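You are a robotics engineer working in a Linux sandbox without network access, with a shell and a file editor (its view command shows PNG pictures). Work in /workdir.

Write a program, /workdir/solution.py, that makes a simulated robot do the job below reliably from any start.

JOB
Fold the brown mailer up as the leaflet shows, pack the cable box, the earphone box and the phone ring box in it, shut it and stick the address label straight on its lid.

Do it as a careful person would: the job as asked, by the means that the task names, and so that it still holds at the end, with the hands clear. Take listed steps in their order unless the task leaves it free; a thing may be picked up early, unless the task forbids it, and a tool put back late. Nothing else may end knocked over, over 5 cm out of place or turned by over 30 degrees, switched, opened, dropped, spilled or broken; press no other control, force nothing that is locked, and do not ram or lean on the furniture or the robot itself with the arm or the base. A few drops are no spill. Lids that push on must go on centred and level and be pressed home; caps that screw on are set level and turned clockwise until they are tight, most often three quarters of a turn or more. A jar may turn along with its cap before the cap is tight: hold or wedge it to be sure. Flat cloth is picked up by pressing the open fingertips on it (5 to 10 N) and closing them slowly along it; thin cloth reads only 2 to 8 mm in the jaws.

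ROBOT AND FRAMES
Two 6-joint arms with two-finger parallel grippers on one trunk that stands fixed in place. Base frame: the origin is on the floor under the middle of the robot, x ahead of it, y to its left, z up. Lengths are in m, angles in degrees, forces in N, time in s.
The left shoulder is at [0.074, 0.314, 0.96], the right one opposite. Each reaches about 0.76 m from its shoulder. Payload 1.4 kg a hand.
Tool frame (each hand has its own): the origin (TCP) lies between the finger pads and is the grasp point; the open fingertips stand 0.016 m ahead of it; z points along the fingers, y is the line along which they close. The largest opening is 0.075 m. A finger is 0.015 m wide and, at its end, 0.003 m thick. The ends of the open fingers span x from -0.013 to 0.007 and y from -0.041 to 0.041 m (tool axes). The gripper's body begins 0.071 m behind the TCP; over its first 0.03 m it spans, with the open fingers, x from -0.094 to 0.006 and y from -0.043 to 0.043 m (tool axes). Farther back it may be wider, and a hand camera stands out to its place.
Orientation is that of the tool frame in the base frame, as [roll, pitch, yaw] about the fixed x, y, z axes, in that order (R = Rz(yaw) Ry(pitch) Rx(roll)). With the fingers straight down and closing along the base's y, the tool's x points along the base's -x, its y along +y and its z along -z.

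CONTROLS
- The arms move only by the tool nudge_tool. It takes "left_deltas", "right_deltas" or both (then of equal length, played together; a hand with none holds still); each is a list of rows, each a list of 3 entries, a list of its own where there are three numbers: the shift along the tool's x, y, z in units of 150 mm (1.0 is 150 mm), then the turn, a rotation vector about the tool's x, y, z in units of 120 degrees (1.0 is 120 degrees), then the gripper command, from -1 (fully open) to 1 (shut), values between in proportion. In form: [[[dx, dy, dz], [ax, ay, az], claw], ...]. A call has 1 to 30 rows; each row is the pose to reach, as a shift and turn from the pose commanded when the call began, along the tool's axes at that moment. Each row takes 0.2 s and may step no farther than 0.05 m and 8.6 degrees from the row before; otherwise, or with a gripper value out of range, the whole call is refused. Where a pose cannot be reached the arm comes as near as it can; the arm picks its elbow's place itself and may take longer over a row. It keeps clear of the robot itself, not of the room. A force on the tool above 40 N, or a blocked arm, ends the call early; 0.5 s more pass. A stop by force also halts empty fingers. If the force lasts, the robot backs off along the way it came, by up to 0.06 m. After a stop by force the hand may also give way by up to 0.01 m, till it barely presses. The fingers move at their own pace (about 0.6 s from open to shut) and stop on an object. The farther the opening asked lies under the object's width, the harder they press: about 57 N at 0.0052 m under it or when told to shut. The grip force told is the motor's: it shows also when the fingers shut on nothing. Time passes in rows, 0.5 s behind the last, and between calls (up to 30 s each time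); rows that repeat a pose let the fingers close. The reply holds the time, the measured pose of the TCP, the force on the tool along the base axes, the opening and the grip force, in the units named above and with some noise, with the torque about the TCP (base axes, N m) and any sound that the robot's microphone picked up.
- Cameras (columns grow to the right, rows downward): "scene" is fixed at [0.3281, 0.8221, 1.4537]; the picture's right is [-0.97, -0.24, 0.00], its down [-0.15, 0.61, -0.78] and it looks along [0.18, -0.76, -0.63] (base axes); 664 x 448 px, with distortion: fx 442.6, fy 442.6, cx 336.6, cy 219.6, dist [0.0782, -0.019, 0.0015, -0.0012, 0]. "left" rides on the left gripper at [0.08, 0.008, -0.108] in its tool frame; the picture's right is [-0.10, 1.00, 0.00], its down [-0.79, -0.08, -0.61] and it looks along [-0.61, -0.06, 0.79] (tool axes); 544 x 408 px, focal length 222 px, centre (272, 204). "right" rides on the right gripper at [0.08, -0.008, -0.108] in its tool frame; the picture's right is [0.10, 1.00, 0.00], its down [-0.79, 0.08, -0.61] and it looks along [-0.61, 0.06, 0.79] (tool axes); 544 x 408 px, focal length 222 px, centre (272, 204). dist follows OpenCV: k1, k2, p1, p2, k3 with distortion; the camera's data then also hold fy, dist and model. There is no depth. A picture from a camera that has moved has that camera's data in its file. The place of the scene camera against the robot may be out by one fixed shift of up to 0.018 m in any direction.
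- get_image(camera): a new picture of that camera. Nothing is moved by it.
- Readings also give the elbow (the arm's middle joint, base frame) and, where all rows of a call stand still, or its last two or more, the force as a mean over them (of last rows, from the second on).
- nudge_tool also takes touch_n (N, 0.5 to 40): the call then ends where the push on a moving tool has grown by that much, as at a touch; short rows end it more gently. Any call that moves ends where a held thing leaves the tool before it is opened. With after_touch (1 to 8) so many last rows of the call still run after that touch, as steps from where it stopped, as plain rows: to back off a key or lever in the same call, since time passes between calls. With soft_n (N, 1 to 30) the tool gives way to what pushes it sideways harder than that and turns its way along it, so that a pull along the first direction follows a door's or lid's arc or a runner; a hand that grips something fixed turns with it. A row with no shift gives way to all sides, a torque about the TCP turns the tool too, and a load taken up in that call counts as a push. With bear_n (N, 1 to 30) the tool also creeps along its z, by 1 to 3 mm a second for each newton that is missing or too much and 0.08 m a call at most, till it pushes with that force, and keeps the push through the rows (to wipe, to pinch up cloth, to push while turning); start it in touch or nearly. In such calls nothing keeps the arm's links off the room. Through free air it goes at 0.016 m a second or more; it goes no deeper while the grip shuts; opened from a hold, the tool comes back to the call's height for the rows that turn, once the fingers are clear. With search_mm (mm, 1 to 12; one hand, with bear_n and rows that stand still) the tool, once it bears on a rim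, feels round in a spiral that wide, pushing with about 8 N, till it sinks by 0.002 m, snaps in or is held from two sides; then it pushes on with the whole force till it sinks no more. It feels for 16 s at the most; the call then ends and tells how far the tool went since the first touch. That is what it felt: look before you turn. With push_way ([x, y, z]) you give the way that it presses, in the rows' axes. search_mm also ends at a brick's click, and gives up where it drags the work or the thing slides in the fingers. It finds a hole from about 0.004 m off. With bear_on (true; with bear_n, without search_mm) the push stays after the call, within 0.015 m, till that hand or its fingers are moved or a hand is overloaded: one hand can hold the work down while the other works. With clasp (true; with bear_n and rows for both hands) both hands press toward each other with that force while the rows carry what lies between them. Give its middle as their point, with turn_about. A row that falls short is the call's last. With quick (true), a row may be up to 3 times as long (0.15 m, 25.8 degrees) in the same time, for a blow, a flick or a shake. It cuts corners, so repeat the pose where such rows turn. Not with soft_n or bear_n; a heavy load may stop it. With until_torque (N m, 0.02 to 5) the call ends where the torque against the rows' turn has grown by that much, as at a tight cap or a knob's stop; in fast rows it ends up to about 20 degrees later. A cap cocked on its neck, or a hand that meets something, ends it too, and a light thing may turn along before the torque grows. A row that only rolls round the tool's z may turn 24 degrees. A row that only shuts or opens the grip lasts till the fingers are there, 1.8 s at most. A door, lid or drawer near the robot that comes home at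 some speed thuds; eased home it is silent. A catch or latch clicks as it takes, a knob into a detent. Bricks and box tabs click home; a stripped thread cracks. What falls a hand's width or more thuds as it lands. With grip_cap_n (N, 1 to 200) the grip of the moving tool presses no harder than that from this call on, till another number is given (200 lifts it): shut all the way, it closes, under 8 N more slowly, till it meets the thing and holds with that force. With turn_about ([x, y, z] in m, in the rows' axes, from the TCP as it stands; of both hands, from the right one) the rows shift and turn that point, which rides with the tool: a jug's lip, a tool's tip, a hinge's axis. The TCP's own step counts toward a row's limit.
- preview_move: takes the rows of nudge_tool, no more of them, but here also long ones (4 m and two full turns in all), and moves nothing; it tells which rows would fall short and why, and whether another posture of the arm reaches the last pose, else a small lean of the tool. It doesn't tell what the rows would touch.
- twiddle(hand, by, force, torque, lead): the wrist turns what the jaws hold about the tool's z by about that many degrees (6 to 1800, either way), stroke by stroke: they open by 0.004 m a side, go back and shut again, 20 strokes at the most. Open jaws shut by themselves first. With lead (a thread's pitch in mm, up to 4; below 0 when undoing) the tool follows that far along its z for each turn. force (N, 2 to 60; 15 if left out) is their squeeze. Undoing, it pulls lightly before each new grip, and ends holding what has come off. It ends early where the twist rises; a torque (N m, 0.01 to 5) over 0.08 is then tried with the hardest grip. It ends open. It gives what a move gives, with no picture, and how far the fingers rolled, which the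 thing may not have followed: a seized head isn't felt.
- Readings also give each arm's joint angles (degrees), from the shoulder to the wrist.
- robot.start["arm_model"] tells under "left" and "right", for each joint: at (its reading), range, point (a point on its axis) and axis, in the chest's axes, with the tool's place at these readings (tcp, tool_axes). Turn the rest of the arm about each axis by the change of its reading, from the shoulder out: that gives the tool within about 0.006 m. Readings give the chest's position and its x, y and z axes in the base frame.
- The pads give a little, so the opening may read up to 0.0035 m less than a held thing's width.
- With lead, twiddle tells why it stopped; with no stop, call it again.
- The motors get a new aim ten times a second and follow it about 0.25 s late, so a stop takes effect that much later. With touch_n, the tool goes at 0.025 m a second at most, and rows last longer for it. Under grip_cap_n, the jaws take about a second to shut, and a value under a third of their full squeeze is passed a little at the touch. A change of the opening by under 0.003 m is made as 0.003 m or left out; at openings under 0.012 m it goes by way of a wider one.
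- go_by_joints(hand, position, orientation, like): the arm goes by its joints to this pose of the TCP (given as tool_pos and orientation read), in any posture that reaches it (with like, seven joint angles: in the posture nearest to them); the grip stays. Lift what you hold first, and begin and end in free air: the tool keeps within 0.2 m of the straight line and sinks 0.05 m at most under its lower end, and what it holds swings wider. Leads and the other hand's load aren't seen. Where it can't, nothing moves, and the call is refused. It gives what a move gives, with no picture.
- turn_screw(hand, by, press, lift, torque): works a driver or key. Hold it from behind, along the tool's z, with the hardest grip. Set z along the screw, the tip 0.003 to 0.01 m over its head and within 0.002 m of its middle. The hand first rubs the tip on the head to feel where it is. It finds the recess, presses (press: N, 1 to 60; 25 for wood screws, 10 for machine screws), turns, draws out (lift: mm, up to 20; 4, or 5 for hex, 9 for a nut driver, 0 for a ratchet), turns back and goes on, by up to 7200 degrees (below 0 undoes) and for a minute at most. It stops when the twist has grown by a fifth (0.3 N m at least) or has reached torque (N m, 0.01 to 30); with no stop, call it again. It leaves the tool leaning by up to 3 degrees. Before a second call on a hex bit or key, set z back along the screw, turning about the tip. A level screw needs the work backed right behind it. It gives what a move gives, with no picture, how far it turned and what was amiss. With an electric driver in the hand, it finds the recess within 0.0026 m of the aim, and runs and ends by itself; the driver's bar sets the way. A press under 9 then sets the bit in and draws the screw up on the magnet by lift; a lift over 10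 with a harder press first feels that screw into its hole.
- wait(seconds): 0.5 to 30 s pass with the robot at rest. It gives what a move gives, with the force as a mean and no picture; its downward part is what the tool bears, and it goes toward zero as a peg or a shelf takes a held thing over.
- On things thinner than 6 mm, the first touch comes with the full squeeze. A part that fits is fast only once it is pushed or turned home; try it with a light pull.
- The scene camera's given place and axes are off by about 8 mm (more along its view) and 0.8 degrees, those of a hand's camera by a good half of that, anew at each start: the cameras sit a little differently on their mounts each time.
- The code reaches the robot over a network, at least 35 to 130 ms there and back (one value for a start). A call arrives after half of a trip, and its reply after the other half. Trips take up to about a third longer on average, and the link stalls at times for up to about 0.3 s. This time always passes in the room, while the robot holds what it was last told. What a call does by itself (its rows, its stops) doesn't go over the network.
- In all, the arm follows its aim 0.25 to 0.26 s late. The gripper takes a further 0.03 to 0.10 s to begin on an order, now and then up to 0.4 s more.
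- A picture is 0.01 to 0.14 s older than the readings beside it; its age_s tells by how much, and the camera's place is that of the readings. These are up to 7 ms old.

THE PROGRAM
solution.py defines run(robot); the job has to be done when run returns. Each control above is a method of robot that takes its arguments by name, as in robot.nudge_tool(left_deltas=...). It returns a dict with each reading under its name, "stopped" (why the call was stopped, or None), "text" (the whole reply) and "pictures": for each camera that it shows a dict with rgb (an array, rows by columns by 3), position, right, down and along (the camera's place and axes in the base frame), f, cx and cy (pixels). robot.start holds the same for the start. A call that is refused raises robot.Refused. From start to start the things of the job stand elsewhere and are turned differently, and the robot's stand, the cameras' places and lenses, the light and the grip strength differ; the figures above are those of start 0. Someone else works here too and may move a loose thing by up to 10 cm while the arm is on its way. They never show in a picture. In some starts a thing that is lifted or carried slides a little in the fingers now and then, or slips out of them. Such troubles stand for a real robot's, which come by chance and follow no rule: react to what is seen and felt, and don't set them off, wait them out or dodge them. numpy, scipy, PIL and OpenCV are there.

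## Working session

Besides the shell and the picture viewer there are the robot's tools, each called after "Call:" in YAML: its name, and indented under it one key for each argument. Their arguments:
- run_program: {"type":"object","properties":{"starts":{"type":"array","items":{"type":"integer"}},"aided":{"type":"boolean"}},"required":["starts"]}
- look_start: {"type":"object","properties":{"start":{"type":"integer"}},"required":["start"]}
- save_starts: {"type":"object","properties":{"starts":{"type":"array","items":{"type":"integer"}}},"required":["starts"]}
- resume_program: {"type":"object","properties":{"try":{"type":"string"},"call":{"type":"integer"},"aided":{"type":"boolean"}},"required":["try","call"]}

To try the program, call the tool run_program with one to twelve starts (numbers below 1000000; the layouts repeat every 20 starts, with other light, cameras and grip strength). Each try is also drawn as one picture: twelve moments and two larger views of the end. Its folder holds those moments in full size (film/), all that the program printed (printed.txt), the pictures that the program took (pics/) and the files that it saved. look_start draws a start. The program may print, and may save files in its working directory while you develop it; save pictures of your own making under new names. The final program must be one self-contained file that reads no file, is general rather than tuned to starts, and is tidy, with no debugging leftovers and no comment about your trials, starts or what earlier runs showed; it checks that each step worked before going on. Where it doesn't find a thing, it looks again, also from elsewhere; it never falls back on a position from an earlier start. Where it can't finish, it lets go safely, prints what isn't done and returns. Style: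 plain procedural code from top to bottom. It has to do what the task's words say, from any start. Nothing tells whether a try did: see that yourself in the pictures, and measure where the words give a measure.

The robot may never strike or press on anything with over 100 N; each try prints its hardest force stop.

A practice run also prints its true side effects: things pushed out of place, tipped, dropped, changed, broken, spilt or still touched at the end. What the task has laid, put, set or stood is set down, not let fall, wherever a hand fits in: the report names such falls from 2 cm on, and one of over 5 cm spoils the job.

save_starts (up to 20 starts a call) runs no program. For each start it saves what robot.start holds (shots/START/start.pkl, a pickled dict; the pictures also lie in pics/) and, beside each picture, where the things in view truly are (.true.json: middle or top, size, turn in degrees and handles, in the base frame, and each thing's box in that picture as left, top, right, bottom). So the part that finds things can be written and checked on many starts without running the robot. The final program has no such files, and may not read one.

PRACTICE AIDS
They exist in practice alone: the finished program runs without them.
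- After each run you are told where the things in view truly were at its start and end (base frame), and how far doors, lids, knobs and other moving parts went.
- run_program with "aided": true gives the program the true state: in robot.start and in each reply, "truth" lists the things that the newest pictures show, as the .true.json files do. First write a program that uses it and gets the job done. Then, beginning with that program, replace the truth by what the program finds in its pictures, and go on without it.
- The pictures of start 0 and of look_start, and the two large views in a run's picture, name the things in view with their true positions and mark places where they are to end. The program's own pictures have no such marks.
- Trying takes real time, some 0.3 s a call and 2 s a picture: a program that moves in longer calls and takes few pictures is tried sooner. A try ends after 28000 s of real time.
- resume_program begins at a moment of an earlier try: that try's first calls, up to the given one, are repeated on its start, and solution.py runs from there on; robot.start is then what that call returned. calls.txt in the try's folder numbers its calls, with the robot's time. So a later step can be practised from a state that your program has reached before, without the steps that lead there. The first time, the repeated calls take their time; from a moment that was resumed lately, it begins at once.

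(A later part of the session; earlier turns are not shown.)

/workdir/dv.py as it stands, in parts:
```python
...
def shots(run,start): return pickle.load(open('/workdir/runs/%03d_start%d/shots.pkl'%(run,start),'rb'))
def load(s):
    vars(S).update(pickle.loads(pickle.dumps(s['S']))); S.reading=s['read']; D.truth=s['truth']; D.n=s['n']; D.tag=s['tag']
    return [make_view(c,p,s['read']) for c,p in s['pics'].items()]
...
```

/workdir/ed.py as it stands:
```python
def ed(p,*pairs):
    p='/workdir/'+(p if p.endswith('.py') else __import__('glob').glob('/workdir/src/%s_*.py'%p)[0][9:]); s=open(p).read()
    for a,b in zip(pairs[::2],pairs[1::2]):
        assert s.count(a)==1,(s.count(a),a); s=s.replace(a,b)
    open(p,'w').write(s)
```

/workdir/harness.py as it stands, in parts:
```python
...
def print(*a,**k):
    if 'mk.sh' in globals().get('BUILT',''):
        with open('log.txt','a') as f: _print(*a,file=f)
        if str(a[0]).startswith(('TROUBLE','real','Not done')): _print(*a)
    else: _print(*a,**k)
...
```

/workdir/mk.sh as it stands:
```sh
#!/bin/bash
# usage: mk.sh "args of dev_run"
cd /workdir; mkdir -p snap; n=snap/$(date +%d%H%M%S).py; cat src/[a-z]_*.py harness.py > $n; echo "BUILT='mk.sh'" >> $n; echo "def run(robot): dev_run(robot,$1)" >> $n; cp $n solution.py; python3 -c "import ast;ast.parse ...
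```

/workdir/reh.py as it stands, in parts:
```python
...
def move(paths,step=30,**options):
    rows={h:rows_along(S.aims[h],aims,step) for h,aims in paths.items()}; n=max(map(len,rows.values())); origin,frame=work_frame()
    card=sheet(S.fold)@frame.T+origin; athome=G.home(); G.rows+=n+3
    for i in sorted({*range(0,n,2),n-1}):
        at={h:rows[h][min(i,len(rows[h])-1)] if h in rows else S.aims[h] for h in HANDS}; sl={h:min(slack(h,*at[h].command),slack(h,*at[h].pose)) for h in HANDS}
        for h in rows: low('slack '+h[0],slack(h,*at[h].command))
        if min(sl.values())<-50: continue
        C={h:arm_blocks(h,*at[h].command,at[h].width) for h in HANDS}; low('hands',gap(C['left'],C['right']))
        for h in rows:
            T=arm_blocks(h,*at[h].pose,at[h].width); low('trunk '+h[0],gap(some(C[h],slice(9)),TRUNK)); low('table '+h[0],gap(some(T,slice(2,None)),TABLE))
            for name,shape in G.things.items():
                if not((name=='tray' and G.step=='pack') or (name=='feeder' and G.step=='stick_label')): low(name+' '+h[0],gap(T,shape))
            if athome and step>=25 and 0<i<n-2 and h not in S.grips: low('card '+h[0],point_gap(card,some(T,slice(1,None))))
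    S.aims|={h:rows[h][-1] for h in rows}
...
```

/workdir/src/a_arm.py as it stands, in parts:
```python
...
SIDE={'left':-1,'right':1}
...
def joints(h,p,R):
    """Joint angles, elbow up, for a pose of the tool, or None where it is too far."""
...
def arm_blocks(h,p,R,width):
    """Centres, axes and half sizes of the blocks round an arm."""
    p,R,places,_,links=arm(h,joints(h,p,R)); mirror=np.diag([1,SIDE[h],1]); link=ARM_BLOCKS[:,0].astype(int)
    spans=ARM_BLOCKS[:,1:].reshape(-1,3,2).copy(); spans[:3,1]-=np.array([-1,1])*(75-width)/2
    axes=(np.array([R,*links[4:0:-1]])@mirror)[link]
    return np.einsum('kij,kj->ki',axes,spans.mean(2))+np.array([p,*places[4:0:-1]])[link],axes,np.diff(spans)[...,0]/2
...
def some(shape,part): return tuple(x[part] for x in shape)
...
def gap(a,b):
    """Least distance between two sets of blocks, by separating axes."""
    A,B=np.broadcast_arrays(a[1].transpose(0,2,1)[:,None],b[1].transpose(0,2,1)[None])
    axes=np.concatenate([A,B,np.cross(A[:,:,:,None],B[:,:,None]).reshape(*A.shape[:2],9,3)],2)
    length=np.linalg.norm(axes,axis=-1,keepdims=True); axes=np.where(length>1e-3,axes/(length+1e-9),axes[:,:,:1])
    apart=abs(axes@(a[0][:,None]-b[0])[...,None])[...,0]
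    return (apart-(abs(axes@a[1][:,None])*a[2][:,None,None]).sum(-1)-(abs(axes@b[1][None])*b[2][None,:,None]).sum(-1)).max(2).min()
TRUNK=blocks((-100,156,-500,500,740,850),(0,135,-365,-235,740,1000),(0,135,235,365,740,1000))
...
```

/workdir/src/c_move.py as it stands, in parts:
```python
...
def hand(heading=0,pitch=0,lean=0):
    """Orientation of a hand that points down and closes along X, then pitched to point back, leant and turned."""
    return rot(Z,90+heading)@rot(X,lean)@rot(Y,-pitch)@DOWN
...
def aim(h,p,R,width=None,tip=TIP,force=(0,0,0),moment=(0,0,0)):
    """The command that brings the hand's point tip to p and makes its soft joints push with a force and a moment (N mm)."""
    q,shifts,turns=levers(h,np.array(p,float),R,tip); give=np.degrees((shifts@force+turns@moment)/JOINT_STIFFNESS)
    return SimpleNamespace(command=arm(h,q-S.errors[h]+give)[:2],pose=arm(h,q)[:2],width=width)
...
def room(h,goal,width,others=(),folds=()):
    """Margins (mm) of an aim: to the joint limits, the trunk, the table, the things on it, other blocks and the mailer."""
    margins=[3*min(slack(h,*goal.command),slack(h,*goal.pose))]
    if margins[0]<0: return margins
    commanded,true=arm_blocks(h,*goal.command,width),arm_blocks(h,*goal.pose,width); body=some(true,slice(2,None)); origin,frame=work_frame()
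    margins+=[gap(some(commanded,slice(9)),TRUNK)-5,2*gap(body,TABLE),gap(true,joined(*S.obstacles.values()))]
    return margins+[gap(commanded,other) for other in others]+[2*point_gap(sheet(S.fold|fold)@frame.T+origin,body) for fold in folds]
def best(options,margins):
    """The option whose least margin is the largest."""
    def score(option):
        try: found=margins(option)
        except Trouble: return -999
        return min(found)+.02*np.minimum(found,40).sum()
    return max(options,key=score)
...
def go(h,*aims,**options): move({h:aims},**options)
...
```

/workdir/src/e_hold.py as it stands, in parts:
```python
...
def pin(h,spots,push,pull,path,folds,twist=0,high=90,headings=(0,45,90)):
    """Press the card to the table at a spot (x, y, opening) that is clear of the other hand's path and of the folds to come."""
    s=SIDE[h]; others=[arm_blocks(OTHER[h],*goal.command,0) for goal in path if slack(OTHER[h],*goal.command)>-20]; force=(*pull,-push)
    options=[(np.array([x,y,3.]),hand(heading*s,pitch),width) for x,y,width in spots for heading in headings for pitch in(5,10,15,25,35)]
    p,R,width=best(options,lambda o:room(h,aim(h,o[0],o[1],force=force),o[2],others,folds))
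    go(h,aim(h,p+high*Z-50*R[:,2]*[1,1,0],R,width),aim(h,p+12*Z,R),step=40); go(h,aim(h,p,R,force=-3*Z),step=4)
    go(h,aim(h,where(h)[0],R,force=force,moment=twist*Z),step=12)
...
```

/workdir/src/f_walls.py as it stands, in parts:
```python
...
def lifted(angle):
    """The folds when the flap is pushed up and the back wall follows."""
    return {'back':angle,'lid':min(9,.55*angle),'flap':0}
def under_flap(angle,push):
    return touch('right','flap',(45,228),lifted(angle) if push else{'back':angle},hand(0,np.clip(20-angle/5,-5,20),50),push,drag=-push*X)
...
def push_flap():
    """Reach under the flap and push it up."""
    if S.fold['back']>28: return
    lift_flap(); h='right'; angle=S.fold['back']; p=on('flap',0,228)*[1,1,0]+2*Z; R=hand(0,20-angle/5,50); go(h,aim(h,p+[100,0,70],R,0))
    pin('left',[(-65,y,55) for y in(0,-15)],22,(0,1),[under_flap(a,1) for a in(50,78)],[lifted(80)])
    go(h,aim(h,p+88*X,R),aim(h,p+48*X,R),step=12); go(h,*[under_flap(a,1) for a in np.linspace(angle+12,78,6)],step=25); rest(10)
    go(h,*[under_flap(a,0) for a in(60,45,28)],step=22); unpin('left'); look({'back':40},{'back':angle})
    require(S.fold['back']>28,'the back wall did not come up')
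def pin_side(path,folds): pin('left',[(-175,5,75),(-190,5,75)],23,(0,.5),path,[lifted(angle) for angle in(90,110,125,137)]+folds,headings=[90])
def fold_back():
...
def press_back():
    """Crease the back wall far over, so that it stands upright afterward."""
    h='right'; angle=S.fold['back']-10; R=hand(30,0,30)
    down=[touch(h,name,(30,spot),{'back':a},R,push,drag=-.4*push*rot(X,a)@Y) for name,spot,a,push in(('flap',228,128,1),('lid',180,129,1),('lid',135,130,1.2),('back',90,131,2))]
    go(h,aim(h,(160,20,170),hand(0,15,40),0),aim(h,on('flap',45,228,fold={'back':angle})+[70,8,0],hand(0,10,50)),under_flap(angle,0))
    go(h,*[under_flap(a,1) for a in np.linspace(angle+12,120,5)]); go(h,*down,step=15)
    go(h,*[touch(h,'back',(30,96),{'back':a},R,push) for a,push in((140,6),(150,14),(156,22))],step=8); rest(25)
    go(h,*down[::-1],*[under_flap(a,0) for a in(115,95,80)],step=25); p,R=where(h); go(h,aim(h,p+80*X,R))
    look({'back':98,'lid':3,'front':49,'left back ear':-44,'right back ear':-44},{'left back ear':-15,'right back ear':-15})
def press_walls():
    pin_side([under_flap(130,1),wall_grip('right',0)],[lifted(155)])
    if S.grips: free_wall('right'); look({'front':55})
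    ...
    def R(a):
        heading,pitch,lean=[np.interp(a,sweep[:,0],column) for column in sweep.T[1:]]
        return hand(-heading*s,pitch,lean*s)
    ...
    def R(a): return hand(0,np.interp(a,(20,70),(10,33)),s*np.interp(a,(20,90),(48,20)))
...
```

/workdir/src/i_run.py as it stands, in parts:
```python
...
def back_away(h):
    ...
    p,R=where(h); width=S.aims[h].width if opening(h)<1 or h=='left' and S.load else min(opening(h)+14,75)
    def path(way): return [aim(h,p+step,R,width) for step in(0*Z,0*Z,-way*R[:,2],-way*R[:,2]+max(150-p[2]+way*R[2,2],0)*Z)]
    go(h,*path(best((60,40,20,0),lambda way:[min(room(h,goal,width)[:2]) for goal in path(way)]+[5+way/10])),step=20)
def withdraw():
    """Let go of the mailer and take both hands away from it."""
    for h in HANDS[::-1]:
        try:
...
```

Call:
run_program:
  starts: [0,3,10,14]
  aided: true

```text
start 0: the program ran to its end; ended at 298 s after 269 calls; force stops 0; side effects: none; picture: runs/089_start0/film.png
truly, at the start (base frame, m): brown mailer middle [0.441, 0.009, 0.751], turned -123.0 degrees; cable box middle [0.463, 0.318, 0.762], turned 149.0 degrees; brown mailer inside top [0.445, 0.007, 0.753], turned -123.0 degrees; earphone box middle [0.507, 0.383, 0.762], turned 141.0 degrees; phone ring box middle [0.55, 0.448, 0.762], turned 152.0 degrees; address label middle [0.511, -0.315, 0.825], turned -90.0 degrees; brown mailer right front ear middle [0.317, -0.038, 0.751], turned to -0.0 degrees (shut 90.0, open 0.0); brown mailer right outer wall middle [0.378, -0.09, 0.751], turned to -0.0 degrees (shut 90.0, open 0.0); brown mailer right wall top middle [0.36, -0.117, 0.751], turned to -0.0 degrees (shut 90.0, open 0.0); brown mailer right inner wall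 middle [0.343, -0.143, 0.751], turned to 0.0 degrees (shut 90.0, open 0.0); brown mailer front wall middle [0.374, 0.052, 0.751], turned to 0.0 degrees (shut 90.0, open 0.0); brown mailer right back ear middle [0.45, -0.124, 0.751], turned to 0.0 degrees (shut 90.0, open 0.0); brown mailer back wall middle [0.509, -0.035, 0.751], turned to -0.0 degrees (shut 90.0, open 0.0); brown mailer left front ear middle [0.433, 0.142, 0.751], turned to -0.0 degrees (shut 90.0, open 0.0); brown mailer left outer wall middle [0.505, 0.108, 0.751], turned to -0.0 degrees (shut 90.0, open 0.0); brown mailer right lid wing middle [0.522, -0.16, 0.751], turned to 0.0 degrees (shut 90.0, open 0.0)
truly, at the end (base frame, m): brown mailer middle [0.362, -0.008, 0.751], turned -122.0 degrees; cable box middle [0.463, 0.318, 0.762], turned 149.0 degrees; brown mailer inside top [0.365, -0.01, 0.753], turned -122.0 degrees; earphone box middle [0.507, 0.383, 0.762], turned 141.0 degrees; phone ring box middle [0.55, 0.448, 0.762], turned 152.0 degrees; address label middle [0.511, -0.315, 0.825], turned -90.0 degrees; brown mailer right lid wing middle [0.35, -0.117, 0.859], turned to 0.0 degrees (shut 90.0, open 0.0); brown mailer right inner wall middle [0.265, -0.161, 0.752], turned to -0.0 degrees (shut 90.0, open 0.0); brown mailer right back ear middle [0.361, -0.127, 0.781], turned to -43.6 degrees (shut 90.0, open 0.0); brown mailer right wall top middle [0.282, -0.135, 0.752], turned to -0.0 degrees (shut 90.0, open 0.0); brown mailer left front ear middle [0.361, 0.12, 0.773], turned to 0.0 degrees (shut 90.0, open 0.0); brown mailer tuck flap middle [0.408, -0.037, 0.934], turned to -0.1 degrees (shut 90.0, open 0.0); brown mailer right outer wall middle [0.299, -0.107, 0.752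], turned to 0.0 degrees (shut 90.0, open 0.0); picking tray middle [0.507, 0.383, 0.757], turned 146.0 degrees; brown mailer lid middle [0.403, -0.034, 0.859], turned to -12.4 degrees (shut 90.0, open 0.0); brown mailer right front ear middle [0.246, -0.062, 0.773], turned to -0.0 degrees (shut 90.0, open 0.0)
truly, parts that move: brown mailer right front ear turns from 90 (shut) to 0 (open) degrees: -0 at the start, -0 to -0 on the way, -0 at the end; brown mailer right outer wall turns from 90 (shut) to 0 (open) degrees: -0 at the start, -0 to 0.9 on the way, 0 at the end; brown mailer right wall top turns from 90 (shut) to 0 (open) degrees: -0 at the start, -0 to -0 on the way, -0 at the end; brown mailer right inner wall turns from 90 (shut) to 0 (open) degrees: 0 at the start, 0 to 0 on the way, -0 at the end; brown mailer front wall turns from 90 (shut) to 0 (open) degrees: 0 at the start, 0 to 96.3 on the way, 49.6 at the end; brown mailer right back ear turns from 90 (shut) to 0 (open) degrees: 0 at the start, -77 to 0.9 on the way, -43.6 at the end; brown mailer back wall turns from 90 (shut) to 0 (open) degrees: -0 at the start, -0 to 162 on the way, 97.4 at the end; brown mailer left front ear turns from 90 (shut) to 0 (open) degrees: -0 at the start, -0 to -0 on the way, 0 at the end
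TROUBLE 8 fold_ears did not work ['attempt']
real 518 s, began 09:43:10

start 3: the program ran to its end; ended at 288 s after 265 calls; force stops 0; side effects: none; picture: runs/089_start3/film.png
truly, at the start (base frame, m): brown mailer middle [0.43, -0.072, 0.751], turned -104.0 degrees; cable box middle [0.527, 0.238, 0.762], turned -113.0 degrees; brown mailer inside top [0.434, -0.073, 0.753], turned -104.0 degrees; earphone box middle [0.457, 0.272, 0.762], turned -121.0 degrees; phone ring box middle [0.387, 0.306, 0.762], turned -110.0 degrees; address label middle [0.512, -0.431, 0.825], turned -89.0 degrees; picking tray middle [0.457, 0.272, 0.757], turned -116.0 degrees; brown mailer left front ear middle [0.378, 0.051, 0.751], turned to -0.0 degrees (shut 90.0, open 0.0); brown mailer left inner wall middle [0.472, 0.105, 0.751], turned to -0.0 degrees (shut 90.0, open 0.0); brown mailer left wall top middle [0.465, 0.074, 0.751], turned to -0.0 degrees (shut 90.0, open 0.0); brown mailer left outer wall middle [0.458, 0.043, 0.751], turned to -0.0 degrees (shut 90.0, open 0.0); brown mailer right inner wall middle [0.387, -0.248, 0.751], turned to -0.0 degrees (shut 90.0, open 0.0); brown mailer front wall middle [0.352, -0.053, 0.751], turned to 0.0 degrees (shut 90.0, open 0.0); brown mailer left back ear middle [0.532, 0.014, 0.751], turned to 0.0 degrees (shut 90.0, open 0.0); brown mailer right wall top middle [0.395, -0.217, 0.751], turned to -0.0 degrees (shut 90.0, open 0.0); label feeder middle [0.556, -0.43, 0.787], turned -89.0 degrees
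truly, at the end (base frame, m): brown mailer middle [0.339, -0.026, 0.751], turned -110.0 degrees; cable box middle [0.527, 0.238, 0.762], turned -113.0 degrees; brown mailer inside top [0.342, -0.028, 0.753], turned -110.0 degrees; earphone box middle [0.457, 0.272, 0.762], turned -121.0 degrees; phone ring box middle [0.387, 0.306, 0.762], turned -110.0 degrees; address label middle [0.512, -0.431, 0.825], turned -89.0 degrees; brown mailer right lid wing middle [0.336, -0.13, 0.858], turned to 0.2 degrees (shut 90.0, open 0.0); brown mailer right inner wall middle [0.276, -0.197, 0.752], turned to 0.0 degrees (shut 90.0, open 0.0); brown mailer right wall top middle [0.287, -0.167, 0.752], turned to 0.0 degrees (shut 90.0, open 0.0); brown mailer right back ear middle [0.362, -0.143, 0.781], turned to -43.2 degrees (shut 90.0, open 0.0); brown mailer right outer wall middle [0.298, -0.137, 0.751], turned to -0.0 degrees (shut 90.0, open 0.0); brown mailer tuck flap middle [0.356, -0.033, 0.932], turned to -0.0 degrees (shut 90.0, open 0.0); brown mailer right front ear middle [0.237, -0.104, 0.773], turned to -0.0 degrees (shut 90.0, open 0.0); picking tray middle [0.457, 0.272, 0.757], turned -116.0 degrees; brown mailer left front ear middle [0.311, 0.098, 0.773], turned to 0.0 degrees (shut 90.0, open 0.0); brown mailer lid middle [0.369, -0.038, 0.858], turned to 1.2 degrees (shut 90.0, open 0.0)
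truly, parts that move: brown mailer left front ear turns from 90 (shut) to 0 (open) degrees: -0 at the start, -0 to -0 on the way, 0 at the end; brown mailer left inner wall turns from 90 (shut) to 0 (open) degrees: -0 at the start, -0 to 2.6 on the way, 0.1 at the end; brown mailer left wall top turns from 90 (shut) to 0 (open) degrees: -0 at the start, -0.2 to 1.4 on the way, -0.1 at the end; brown mailer left outer wall turns from 90 (shut) to 0 (open) degrees: -0 at the start, -4.6 to 2.5 on the way, 0 at the end; brown mailer right inner wall turns from 90 (shut) to 0 (open) degrees: -0 at the start, -0 to -0 on the way, 0 at the end; brown mailer front wall turns from 90 (shut) to 0 (open) degrees: 0 at the start, 0 to 96.2 on the way, 49.8 at the end; brown mailer left back ear turns from 90 (shut) to 0 (open) degrees: 0 at the start, -43.8 to 0.4 on the way, -43.6 at the end; brown mailer right wall top turns from 90 (shut) to 0 (open) degrees: -0 at the start, -0 to 0.1 on the way, 0 at the end
TROUBLE 8 fold_ears did not work ['attempt']
real 502 s, began 09:43:10

start 10: the program ran to its end; ended at 296 s after 262 calls; force stops 0; side effects: none; picture: runs/089_start10/film.png
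truly, at the start (base frame, m): brown mailer middle [0.42, -0.037, 0.751], turned -96.0 degrees; cable box middle [0.519, 0.364, 0.762], turned 41.0 degrees; brown mailer inside top [0.424, -0.037, 0.753], turned -96.0 degrees; earphone box middle [0.568, 0.303, 0.762], turned 33.0 degrees; phone ring box middle [0.616, 0.242, 0.762], turned 44.0 degrees; address label middle [0.511, -0.415, 0.825], turned -90.0 degrees; brown mailer right front ear middle [0.33, -0.135, 0.751], turned to -0.0 degrees (shut 90.0, open 0.0); brown mailer front wall middle [0.34, -0.028, 0.751], turned to 0.0 degrees (shut 90.0, open 0.0); brown mailer right outer wall middle [0.407, -0.153, 0.751], turned to -0.0 degrees (shut 90.0, open 0.0); brown mailer right wall top middle [0.404, -0.185, 0.751], turned to -0.0 degrees (shut 90.0, open 0.0); brown mailer right inner wall middle [0.4, -0.217, 0.751], turned to -0.0 degrees (shut 90.0, open 0.0); brown mailer left front ear middle [0.353, 0.079, 0.751], turned to -0.0 degrees (shut 90.0, open 0.0); brown mailer right back ear middle [0.487, -0.152, 0.751], turned to 0.0 degrees (shut 90.0, open 0.0); brown mailer back wall middle [0.5, -0.045, 0.751], turned to -0.0 degrees (shut 90.0, open 0.0); brown mailer left outer wall middle [0.433, 0.08, 0.751], turned to -0.0 degrees (shut 90.0, open 0.0); brown mailer left wall top middle [0.436, 0.112, 0.751], turned to -0.0 degrees (shut 90.0, open 0.0)
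truly, at the end (base frame, m): brown mailer middle [0.344, 0.006, 0.752], turned -115.0 degrees; cable box middle [0.519, 0.364, 0.762], turned 41.0 degrees; brown mailer inside top [0.348, 0.004, 0.753], turned -115.0 degrees; earphone box middle [0.568, 0.303, 0.762], turned 33.0 degrees; phone ring box middle [0.616, 0.242, 0.762], turned 44.0 degrees; address label middle [0.511, -0.415, 0.825], turned -90.0 degrees; brown mailer right lid wing middle [0.333, -0.097, 0.858], turned to 0.2 degrees (shut 90.0, open 0.0); brown mailer right inner wall middle [0.268, -0.159, 0.752], turned to 0.0 degrees (shut 90.0, open 0.0); brown mailer left front ear middle [0.326, 0.132, 0.772], turned to 0.0 degrees (shut 90.0, open 0.0); brown mailer right wall top middle [0.281, -0.13, 0.752], turned to 0.0 degrees (shut 90.0, open 0.0); brown mailer right back ear middle [0.359, -0.112, 0.781], turned to -44.2 degrees (shut 90.0, open 0.0); brown mailer left lid wing middle [0.415, 0.081, 0.858], turned to 0.1 degrees (shut 90.0, open 0.0); brown mailer left inner wall middle [0.42, 0.17, 0.752], turned to 0.1 degrees (shut 90.0, open 0.0); brown mailer right outer wall middle [0.295, -0.101, 0.752], turned to -0.0 degrees (shut 90.0, open 0.0); brown mailer left wall top middle [0.407, 0.142, 0.752], turned to -0.1 degrees (shut 90.0, open 0.0); brown mailer tuck flap middle [0.362, -0.002, 0.932], turned to -0.9 degrees (shut 90.0, open 0.0)
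truly, parts that move: brown mailer right front ear turns from 90 (shut) to 0 (open) degrees: -0 at the start, -0 to -0 on the way, -0 at the end; brown mailer front wall turns from 90 (shut) to 0 (open) degrees: 0 at the start, -0.2 to 97.1 on the way, 49.4 at the end; brown mailer right outer wall turns from 90 (shut) to 0 (open) degrees: -0 at the start, -0 to 0.8 on the way, -0 at the end; brown mailer right wall top turns from 90 (shut) to 0 (open) degrees: -0 at the start, -0 to 0.1 on the way, 0 at the end; brown mailer right inner wall turns from 90 (shut) to 0 (open) degrees: -0 at the start, -0 to 0.1 on the way, 0 at the end; brown mailer left front ear turns from 90 (shut) to 0 (open) degrees: -0 at the start, -0 to -0 on the way, 0 at the end; brown mailer right back ear turns from 90 (shut) to 0 (open) degrees: 0 at the start, -77.7 to 0.9 on the way, -44.2 at the end; brown mailer back wall turns from 90 (shut) to 0 (open) degrees: -0 at the start, -0 to 162.2 on the way, 141 at the end
TROUBLE 8 fold_ears did not work ['attempt']
real 514 s, began 09:43:07

start 14: the program ran to its end; ended at 162 s after 179 calls; force stops 0; side effects: ob box left inner is still touched; picture: runs/089_start14/film.png
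truly, at the start (base frame, m): brown mailer middle [0.242, -0.047, 0.751], turned -73.0 degrees; cable box middle [0.473, 0.324, 0.762], turned -73.0 degrees; brown mailer inside top [0.246, -0.046, 0.753], turned -73.0 degrees; earphone box middle [0.397, 0.305, 0.762], turned -81.0 degrees; phone ring box middle [0.321, 0.286, 0.762], turned -70.0 degrees; address label middle [0.361, -0.365, 0.825], turned -90.0 degrees; brown mailer back wall middle [0.319, -0.024, 0.751], turned to -0.0 degrees (shut 90.0, open 0.0); brown mailer front wall middle [0.165, -0.07, 0.751], turned to 0.0 degrees (shut 90.0, open 0.0); brown mailer right back ear middle [0.349, -0.127, 0.751], turned to 0.0 degrees (shut 90.0, open 0.0); brown mailer right outer wall middle [0.276, -0.159, 0.751], turned to -0.0 degrees (shut 90.0, open 0.0); brown mailer left back ear middle [0.287, 0.079, 0.751], turned to 0.0 degrees (shut 90.0, open 0.0); brown mailer left outer wall middle [0.208, 0.066, 0.751], turned to -0.0 degrees (shut 90.0, open 0.0); brown mailer lid middle [0.395, -0.001, 0.751], turned to -0.0 degrees (shut 90.0, open 0.0); brown mailer right wall top middle [0.285, -0.19, 0.751], turned to -0.0 degrees (shut 90.0, open 0.0); brown mailer right front ear middle [0.197, -0.173, 0.751], turned to -0.0 degrees (shut 90.0, open 0.0); brown mailer left front ear middle [0.136, 0.033, 0.751], turned to -0.0 degrees (shut 90.0, open 0.0)
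truly, at the end (base frame, m): brown mailer middle [0.281, -0.026, 0.752], turned -85.0 degrees; cable box middle [0.473, 0.324, 0.762], turned -73.0 degrees; brown mailer inside top [0.285, -0.025, 0.753], turned -85.0 degrees; earphone box middle [0.397, 0.305, 0.762], turned -81.0 degrees; phone ring box middle [0.321, 0.286, 0.762], turned -70.0 degrees; address label middle [0.361, -0.365, 0.825], turned -90.0 degrees; brown mailer left inner wall middle [0.264, 0.155, 0.751], turned to 0.0 degrees (shut 90.0, open 0.0); brown mailer left wall top middle [0.267, 0.124, 0.751], turned to -0.0 degrees (shut 90.0, open 0.0); brown mailer left outer wall middle [0.27, 0.091, 0.752], turned to -0.0 degrees (shut 90.0, open 0.0); brown mailer left back ear middle [0.343, 0.088, 0.77], turned to 0.0 degrees (shut 90.0, open 0.0); brown mailer left front ear middle [0.192, 0.074, 0.752], turned to 1.4 degrees (shut 90.0, open 0.0); brown mailer left lid wing middle [0.404, 0.084, 0.823], turned to 0.0 degrees (shut 90.0, open 0.0); picking tray middle [0.397, 0.305, 0.757], turned -76.0 degrees; brown mailer back wall middle [0.354, -0.019, 0.771], turned to 41.2 degrees (shut 90.0, open 0.0); brown mailer front wall middle [0.201, -0.033, 0.752], turned to 0.2 degrees (shut 90.0, open 0.0); brown mailer lid middle [0.412, -0.014, 0.823], turned to 0.9 degrees (shut 90.0, open 0.0)
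truly, parts that move: brown mailer back wall turns from 90 (shut) to 0 (open) degrees: -0 at the start, -0 to 79.4 on the way, 41.2 at the end; brown mailer front wall turns from 90 (shut) to 0 (open) degrees: 0 at the start, 0 to 0.2 on the way, 0.2 at the end; brown mailer right back ear turns from 90 (shut) to 0 (open) degrees: 0 at the start, 0 to 0 on the way, 0 at the end; brown mailer right outer wall turns from 90 (shut) to 0 (open) degrees: -0 at the start, -0 to 0.1 on the way, 0.1 at the end; brown mailer left back ear turns from 90 (shut) to 0 (open) degrees: 0 at the start, 0 to 0 on the way, 0 at the end; brown mailer left outer wall turns from 90 (shut) to 0 (open) degrees: -0 at the start, -0 to 0.8 on the way, -0 at the end; brown mailer lid turns from 90 (shut) to 0 (open) degrees: -0 at the start, -1.9 to 11.2 on the way, 0.9 at the end; brown mailer right wall top turns from 90 (shut) to 0 (open) degrees: -0 at the start, -0 to -0 on the way, -0 at the end
TROUBLE 5 fold_back did not work ['attempt']
real 267 s, began 09:43:10
```

```bash
cd /workdir; for k in 0 10; do echo "#### $k"; sed -n '/== 6 /,$p' runs/089_start$k/log.txt | cut -c1-260 | head -16; done; sed -n '/== 4 /,$p' runs/089_start14/log.txt | cut -c1-260 | head -14; grep -v "^$" runs/089_start10/trace.txt | awk '$1>=188' | head -24
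```

```text
#### 0
== 6 fold_front call 162 t 174
  20 rock 184/5 [347   7 -91] e [-5  0  0] tilt=71(-1) front=-0(+7) back=71(+1) 
  21 take_wall 161/2 [347   7 -91] e [-5  0  0] tilt=71(-0) front=-0(+1) 
  22 fold_front 99/7 [397 -95 -99] e [-5 -1  0] front=96(+1) 
== 7 press_walls call 189 t 202
  23 press_walls 136/5 [397 -95 -99] e [-6  0  1] front=56(+0) 
   peek 24 press_back [395 -95 -99] z751 tilt 0 back=162 rbe=-77
  25 press_back 148/1 [ 394  -95 -100] e [-6  0  1] front=47(+3) back=100(-1) lbe=-44(-0) rbe=-44(+0) 
== 8 fold_ears left call 225 t 265
  27 take_wall 191/9 [ 366  -72 -115] e [-5 -1  1] back=113(-1) 
fold_ears, try 1: the left hand cannot reach its place.
   snag ['fold_ears:730', 'fold_ear:722', 'aim:384', 'levers:379']
   peek 28 snag [ 358  -13 -121] z756 tilt 3 back=143 lid=-38
   sync [-2.  1.  1.] [ 1. -1.  0.]
  29  140/26 [ 362   -8 -122] e [-4  0  0] back=97(+7) lid=-12(+22) 
  30 take_wall 149/33 [ 362   -8 -122] e [-5  2  0] back=97(-2) 
#### 10
== 6 fold_front call 164 t 180
  20 rock 223/7 [340   0 -89] e [ 5 -2  0] tilt=71(+1) 
  21 take_wall 202/6 [340   0 -89] e [ 5 -1  0] tilt=71(+0) back=70(+0) 
  22 fold_front 147/4 [395 -71 -98] e [ 4 -1 -1] tilt=2(-1) front=95(+1) 
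== 7 press_walls call 191 t 209
  23 press_walls 174/11 [395 -71 -98] e [ 4 -2  0] front=56(+0) ro=0(-6) 
   peek 24 press_back [394 -71 -99] z751 tilt 0 back=162 rbe=-78
  25 press_back 175/8 [393 -71 -99] e [ 2 -2  0] front=48(+2) back=100(+0) lbe=-44(-2) rbe=-44(+0) 
== 8 fold_ears left call 227 t 272
  27 take_wall 159/32 [ 366  -52 -115] e [ 2 -1  1] back=113(-2) lid=2(-13) flap=1(-6) ro=0(+0) rw=2(-6) 
fold_ears, try 1: the front wall is not between the fingers.
   snag ['fold_ears:727', 'steady:713', 'take_wall:568', 'require:369']
   peek 28 snag [ 355  -19 -133] z751 tilt 0 front=49 back=141
   sync [-0.  1.  0.] [2. 0. 4.]
  29  208/5 [ 344    6 -115] e [ 3 -1  0] back=98(+7) 
fold_ears, try 2: right hand would fall short: row 13 (row 13: the arm would meet the robot's body; short by 0.005 m and 1.0 degrees; no clear posture reaches the last pose from here; it does with the tool turned by [-13.0, 6.0, -5.0] degrees about the base ax
== 4 push_flap call 118 t 86
   peek 16 push_flap [281 -26 -85] z752 tilt 0 back=79 lid=9
  17 push_flap 104/18 [281 -26 -85] e [-7  6  2] back=41(+1) 
== 5 fold_back call 140 t 116
fold_back, try 1: left hand would fall short: row 5 (row 5: the arm would meet the robot's body; short by 0.01 m and 2.0 degrees; no clear posture reaches the last pose from here; it does with the tool turned by [-2.0, 14.0, -5.0] degrees about the base axes).
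   snag ['fold_back:667', 'pin_side:664', 'pin:548', 'go:448']
   peek 18 snag [281 -26 -85] z752 tilt 0
   sync [-0.  1.  2.] [-2. -1.  1.]
fold_back, try 2: left hand would fall short: row 5 (row 5: the arm would meet the robot's body; short by 0.004 m and 1.0 degrees; no clear posture reaches the last pose from here; it does with the tool turned by [-2.0, 14.0, -4.0] degrees about the base axes)
   snag ['fold_back:667', 'pin_side:664', 'pin:548', 'go:448']
   peek 20 snag [281 -26 -85] z752 tilt 0
   sync [1. 1. 2.] [-0. -1.  0.]
fold_back, try 3: left hand would fall short: row 5 (row 5: the arm would meet the robot's body; short by 0.004 m and 1.0 degrees; no clear posture reaches the last pose from here; it does with the tool turned by [-2.0, 14.0, -4.0] degrees about the base axes)
   snag ['fold_back:667', 'pin_side:664', 'pin:548', 'go:448']
191 checkpoint:1034 l [-378 -184  235] F[ 1 -1  0] w74.8 r [ 45 -47  39] F[0 0 2] w2.5
193 pin:547 l [-189    8   19] F[0 2 1] w74.8 r [ 45 -47  39] F[-1 -1  1] w2.5
195 pin:547 l [-190    4    8] F[ 0 -2  6] w74.8 r [ 45 -47  39] F[0 0 0] w2.5
197 pin:548 l [-194    2    5] F[ 0 -3 22] w74.8 r [ 45 -47  39] F[-1  0 -1] w2.5
199 free_wall:573 l [-193    3    5] F[ 0 -2 22] w74.8 r [ 93 -42  93] F[-1 -1  0] w39.5
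204 press_back:694 l [-193    3    6] F[ 2  0 22] w74.8 r [ 46 166 141] F[ 1 -2  0] w0.0
206 press_back:695 l [-193    3    6] F[ 0  0 23] w74.8 r [ 45 -47 148] F[-1 -1  0] w0.0
208 press_back:695 l [-193    3    6] F[ 1 -1 21] w74.8 r [29 22 40] F[ 3 -3  3] w0.0
210 press_back:696 l [-193    3    6] F[ 1  0 22] w74.8 r [31  9 28] F[-1  9 20] w0.0
211 press_back:696 l [-193    3    6] F[ 1  0 22] w74.8 r [31  3 16] F[-1  8 16] w0.0
214 press_back:697 l [-193    2    6] F[ 1  0 22] w74.8 r [ 44  92 176] F[ 1 -3  0] w0.0
216 press_back:697 l [-193    3    6] F[-2  1 21] w74.8 r [125  91 178] F[-1 -2  0] w0.0
221 unpin:550 l [-218    3   82] F[ 0 -1  0] w74.8 r [121  94 178] F[-2  0  0] w0.0
223 press_walls:703 l [-151  -21  148] F[ 0  1 -1] w74.8 r [121  94 178] F[ 0 -1  0] w0.0
227 checkpoint:1034 l [-153  -21  144] F[-1 -1  0] w74.8 r [121  94 178] F[0 0 0] w0.0
229 take_wall:566 l [-153  -21  144] F[0 0 0] w74.8 r [ 86 -81  88] F[ 0  2 -1] w67.2
234 take_wall:567 l [-136  -30  145] F[ 0 -1  0] w74.8 r [ 42 -62  37] F[0 0 1] w67.2
236 take_wall:567 l [-136  -30  145] F[0 0 0] w74.8 r [ 37 -58  41] F[ 1 -1  4] w33.3
239 back_away:938 l [-135  -29  145] F[0 0 1] w74.8 r [ 75 -75 149] F[ 1  1 -1] w47.3
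241 back_away:938 l [-148  -49  196] F[-1  0  0] w74.8 r [ 75 -75 150] F[1 0 0] w47.3
243 park:459 l [-307 -247  234] F[-1  1  0] w74.8 r [293  24 230] F[ 0 -1 -1] w47.3
250 back_away:938 l [-262 -202  235] F[ 0  0 -1] w74.8 r [335  69 250] F[0 0 0] w61.3
252 back_away:938 l [-261 -201  256] F[ 0 -1  0] w74.8 r [335  69 250] F[ 0  0 -1] w61.3
254 park:459 l [-260 -204  236] F[0 1 0] w74.8 r [336  68 234] F[0 1 2] w61.3
```

```bash
cd /workdir; cat > t.py <<'EOF'
from dv import *
s=shots(89,14)[18]; load(s); h='left'; push=23; force=(0,.5,-push); path=[under_flap(136,1)]
others=[arm_blocks('right',*goal.command,0) for goal in path]
for x in(-175,-190):
 for heading in(90,):
  for pitch in(5,10,15,25,35):
    g=aim(h,(x,5,3),hand(-heading,pitch),force=force); B=arm_blocks(h,*g.command,75)
    print(x,heading,pitch,np.array(room(h,g,75,others,[lifted(a) for a in(90,110,125,137)])).round(),joints(h,*g.command).round(),g.command[0].round(),[round(gap(some(B,[i]),TRUNK)) for i in range(11)])
EOF
python3 t.py; grep "pin:" runs/089_start14/trace.txt | tail -7
```

```text
-175 90 5 [108.  24. 132.  39. 119. -24. -31. -20. -12.] [ 43.  21. 139.  15.  85. -41.] [247. 144. 751.] [49, 39, 29, 46, 65, 68, 78, 59, 63, 101, -55]
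-175 90 10 [ 96.  18. 129.  37. 137. -17. -27. -18.  -4.] [ 41.  18. 143.  13.  83. -43.] [241. 155. 752.] [43, 33, 23, 41, 60, 63, 72, 54, 60, 96, -53]
-175 90 15 [ 84.  13. 125.  34. 155. -20. -31. -20.  -3.] [ 38.  16. 147.  10.  80. -45.] [236. 166. 752.] [37, 27, 18, 36, 55, 57, 67, 50, 57, 82, -51]
-175 90 25 [ 64.   3. 110.  28. 183. -11.  -6.  -9.  22.] [ 32.  13. 154.   5.  75. -49.] [226. 183. 749.] [27, 17, 8, 26, 45, 45, 56, 46, 51, 56, -49]
-175 90 35 [ 47.  -4.  62.  11. 204.  18.  18.  18.  51.] [ 25.  12. 159.  -1.  68. -54.] [220. 195. 743.] [21, 11, 1, 19, 39, 36, 47, 44, 47, 38, -48]
-190 90 5 [101.  23. 132.  24. 135. -18. -29. -18.  -9.] [ 41.  19. 141.  14.  85. -43.] [246. 158. 753.] [48, 38, 28, 45, 64, 67, 77, 58, 62, 102, -53]
-190 90 10 [ 89.  17. 129.  22. 153. -14. -23. -21.  -4.] [ 38.  17. 145.  12.  82. -45.] [241. 169. 754.] [42, 32, 22, 40, 59, 62, 71, 53, 59, 88, -51]
-190 90 15 [ 78.  12. 125.  20. 173.  -9. -14. -13.   4.] [ 35.  14. 149.  10.  80. -48.] [235. 179. 754.] [36, 26, 17, 35, 54, 56, 66, 49, 56, 74, -50]
-190 90 25 [ 59.   3. 110.  15. 194.  16.  14.  18.  35.] [ 28.  11. 155.   5.  74. -53.] [225. 196. 750.] [27, 17, 8, 26, 45, 45, 55, 49, 51, 51, -48]
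-190 90 35 [ 45.  -3.  62.   9. 212.  36.  42.  37.  69.] [ 21.  11. 160.  -0.  67. -58.] [221. 207. 745.] [22, 12, 2, 20, 39, 37, 48, 47, 46, 36, -47]
136 unpin:550 l [-72 -18  78] F[ 0  0 -1] w54.8 r [ 44 230  35] F[1 0 0] w0.0
142 pin:547 l [-189    7   18] F[1 0 1] w74.8 r [ 62 220  35] F[ 0  1 -1] w0.0
144 pin:547 l [-193    1    5] F[-2 -2  9] w74.5 r [ 62 220  35] F[0 0 0] w0.0
157 pin:547 l [-188    7   17] F[0 0 1] w74.8 r [305 -39 234] F[0 0 0] w0.0
159 pin:547 l [-192    2    6] F[-2 -3 11] w74.8 r [305 -39 234] F[-1  0  0] w0.0
172 pin:547 l [-188    8   16] F[-1 -1  1] w74.8 r [306 -42 234] F[0 1 0] w0.0
174 pin:547 l [-192    3    6] F[-2 -2 11] w74.7 r [306 -42 234] F[0 0 1] w0.0
```

```bash
cd /workdir; cat > /tmp/e1.py <<'EOF'
from ed import ed
ed('c',"TRUNK)-5,","TRUNK)-9,")
ed('e',"lambda o:room(h,aim(h,o[0],o[1],force=force),o[2],others,folds))","lambda o:room(h,aim(h,o[0],o[1],force=force),o[2],others,folds)+[o[2]-47])")
ed('f',"[(-175,5,75),(-190,5,75)],23","[(-175,5,75),(-190,5,75),(-194,13,56)],23",
"""{'left back ear':-15,'right back ear':-15})
""","""{'left back ear':-15,'right back ear':-15})
    go(h,aim(h,p+[140,0,20],R),aim(h,(175,-20,170),hand(0,15,40)))
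""","[(-65,y,55) for y in(0,-15)]","[(-65,y,56) for y in(0,-15)]")
ed('i','''    def path(way): return [aim(h,p+step,R,width) for step in(0*Z,0*Z,-way*R[:,2],-way*R[:,2]+max(150-p[2]+way*R[2,2],0)*Z)]
    go(h,*path(best((60,40,20,0),lambda way:[min(room(h,goal,width)[:2]) for goal in path(way)]+[5+way/10])),step=20)
''','''    def path(way):
        back=p-way*R[:,2]; up=np.maximum(back,(-999,-999,130)); s=SIDE[h]; out=np.maximum(up*[s,1,1],(180,-999,160))*[s,1,1]
        return [aim(h,spot,R,width) for spot in(p,p,back,*[up]*(back[2]<110),out)]
    go(h,*path(best((60,40,20,0),lambda way:[min(room(h,goal,width)[:2]) for goal in path(way)]+[5+way/10])),step=20)
''')
ed('reh.py',"for i in sorted({*range(0,n,2),n-1}):","for i in range(n):","if athome and step>=25 and 0<i<n-2 and","if athome and step>=25 and i<n-1 and","trunk=6","trunk=10")
EOF
python3 /tmp/e1.py; python3 - <<'EOF'
exec(open('/workdir/t.py').read().replace('in(-175,-190)','in(-194,)').replace('(x,5,3)','(x,13,3)').replace('75','56').replace(',joints(h,*g.command).round(),g.command[0].round(),[round(gap(some(B,[i]),TRUNK)) for i in range(11)]',''))
EOF
(python3 reh.py 2-22 0 3 4 &  python3 reh.py 2-22 10 14 6; wait) 2>&1 | cut -c1-260
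```

```text
-194 90 5 [103.  35. 132.  20. 148. -17. -28. -16.   4.]
-194 90 10 [ 92.  30. 129.  18. 163. -18. -18. -19.  10.]
-194 90 15 [ 81.  25. 125.  16. 176.  -1.  -6.  -7.  23.]
-194 90 25 [ 63.  16. 110.  11. 197.  24.  18.  22.  39.]
-194 90 35 [ 50.  11.  62.   6. 213.  42.  49.  44.  73.]
0 t=661 push_flap [335  10 -90]: feeder r 7@push_flap:88, card r 0@push_flap:88
   fold_front [ 385 -100 -100]: card r -7@rock:105
   fold_earsle [ 385 -100 -100]: card r -2@take_wall:38
   fold_earsri [378 110 -90]: card l -2@take_wall:38
   roll_sideri [378 110 -90]: trunk r 8@roll_side:186
   fold_flap [385  50 -90]: card l -10@hold_lid:6, slack r 3@fold_flap:26
   stick_label [405  50 -95]: card r -10@stick_label:96
10 t=657 push_flap [335  10 -90]: card r 0@push_flap:88
   fold_front [ 392  -70 -100]: card r -7@rock:105
   fold_earsle [ 392  -70 -100]: card r -2@take_wall:38
   fold_earsri [385  40 -90]: card l -2@take_wall:38
   roll_sideri [385  40 -90]: trunk r 10@roll_side:186
   fold_flap [385  30 -90]: card l -10@hold_lid:6
   stick_label [405  30 -98]: card r -10@stick_label:96
14 t=649 push_flap [275 -20 -90]: card r 0@push_flap:88
   fold_front [ 385  -80 -100]: card r -7@rock:105
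   fold_earsle [ 385  -80 -100]: card r -2@take_wall:38, leaflet l -5@fold_ear:151
   fold_earsri [378  80 -90]: card l -2@take_wall:38
   roll_sideri [378  80 -90]: trunk r 6@roll_side:186
   fold_flap [385  30 -90]: card l -10@hold_lid:6
   stick_label [405  30 -98]: card r -10@stick_label:96, trunk r -0@stick_label:93
3 t=656 push_flap [335  10 -90]: card r 0@push_flap:88
   fold_front [ 385 -120 -100]: card r -7@rock:105
   fold_earsle [ 385 -120 -100]: card r -2@take_wall:38
   fold_earsri [385  20 -90]: card l -2@take_wall:38
   roll_sideri [385  20 -90]: trunk r 8@roll_side:186
   fold_flap [385  30 -90]: card l -10@hold_lid:6
   stick_label [405  30 -98]: card r -10@stick_label:96
6 t=656 square_up [ 275   30 -100]: mailer-tray 3@drag:42, mailer-leaflet -5@drag:42
   push_flap [ 275   30 -100]: feeder r 7@push_flap:88, card r 0@push_flap:88
   fold_front [ 385  -20 -100]: card r -7@rock:105
   fold_earsle [ 385  -20 -100]: card r -2@take_wall:38
   fold_earsri [ 385  140 -100]: card l -2@take_wall:38
   roll_sideri [ 385  140 -100]: trunk r 4@roll_side:186
   fold_flap [385  60 -90]: card l -10@hold_lid:6, slack r 2@fold_flap:26
   stick_label [405  60 -95]: card r -10@stick_label:96, trunk r -6@take_label:86
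4 t=654 push_flap [ 295  -50 -100]: card r 0@push_flap:88
   fold_front [ 385  -70 -100]: card r -7@rock:105
   fold_earsle [ 385  -70 -100]: card r -2@take_wall:38
   fold_earsri [378  40 -90]: card l -2@take_wall:38
   roll_sideri [378  40 -90]: trunk r 4@roll_side:186
   fold_flap [385  30 -90]: card l -10@hold_lid:6
   stick_label [405  30 -98]: card r -10@stick_label:96, trunk r 3@take_label:84
```

```bash
cd /workdir; ./mk.sh 99,True
```

```text
(no output)
```

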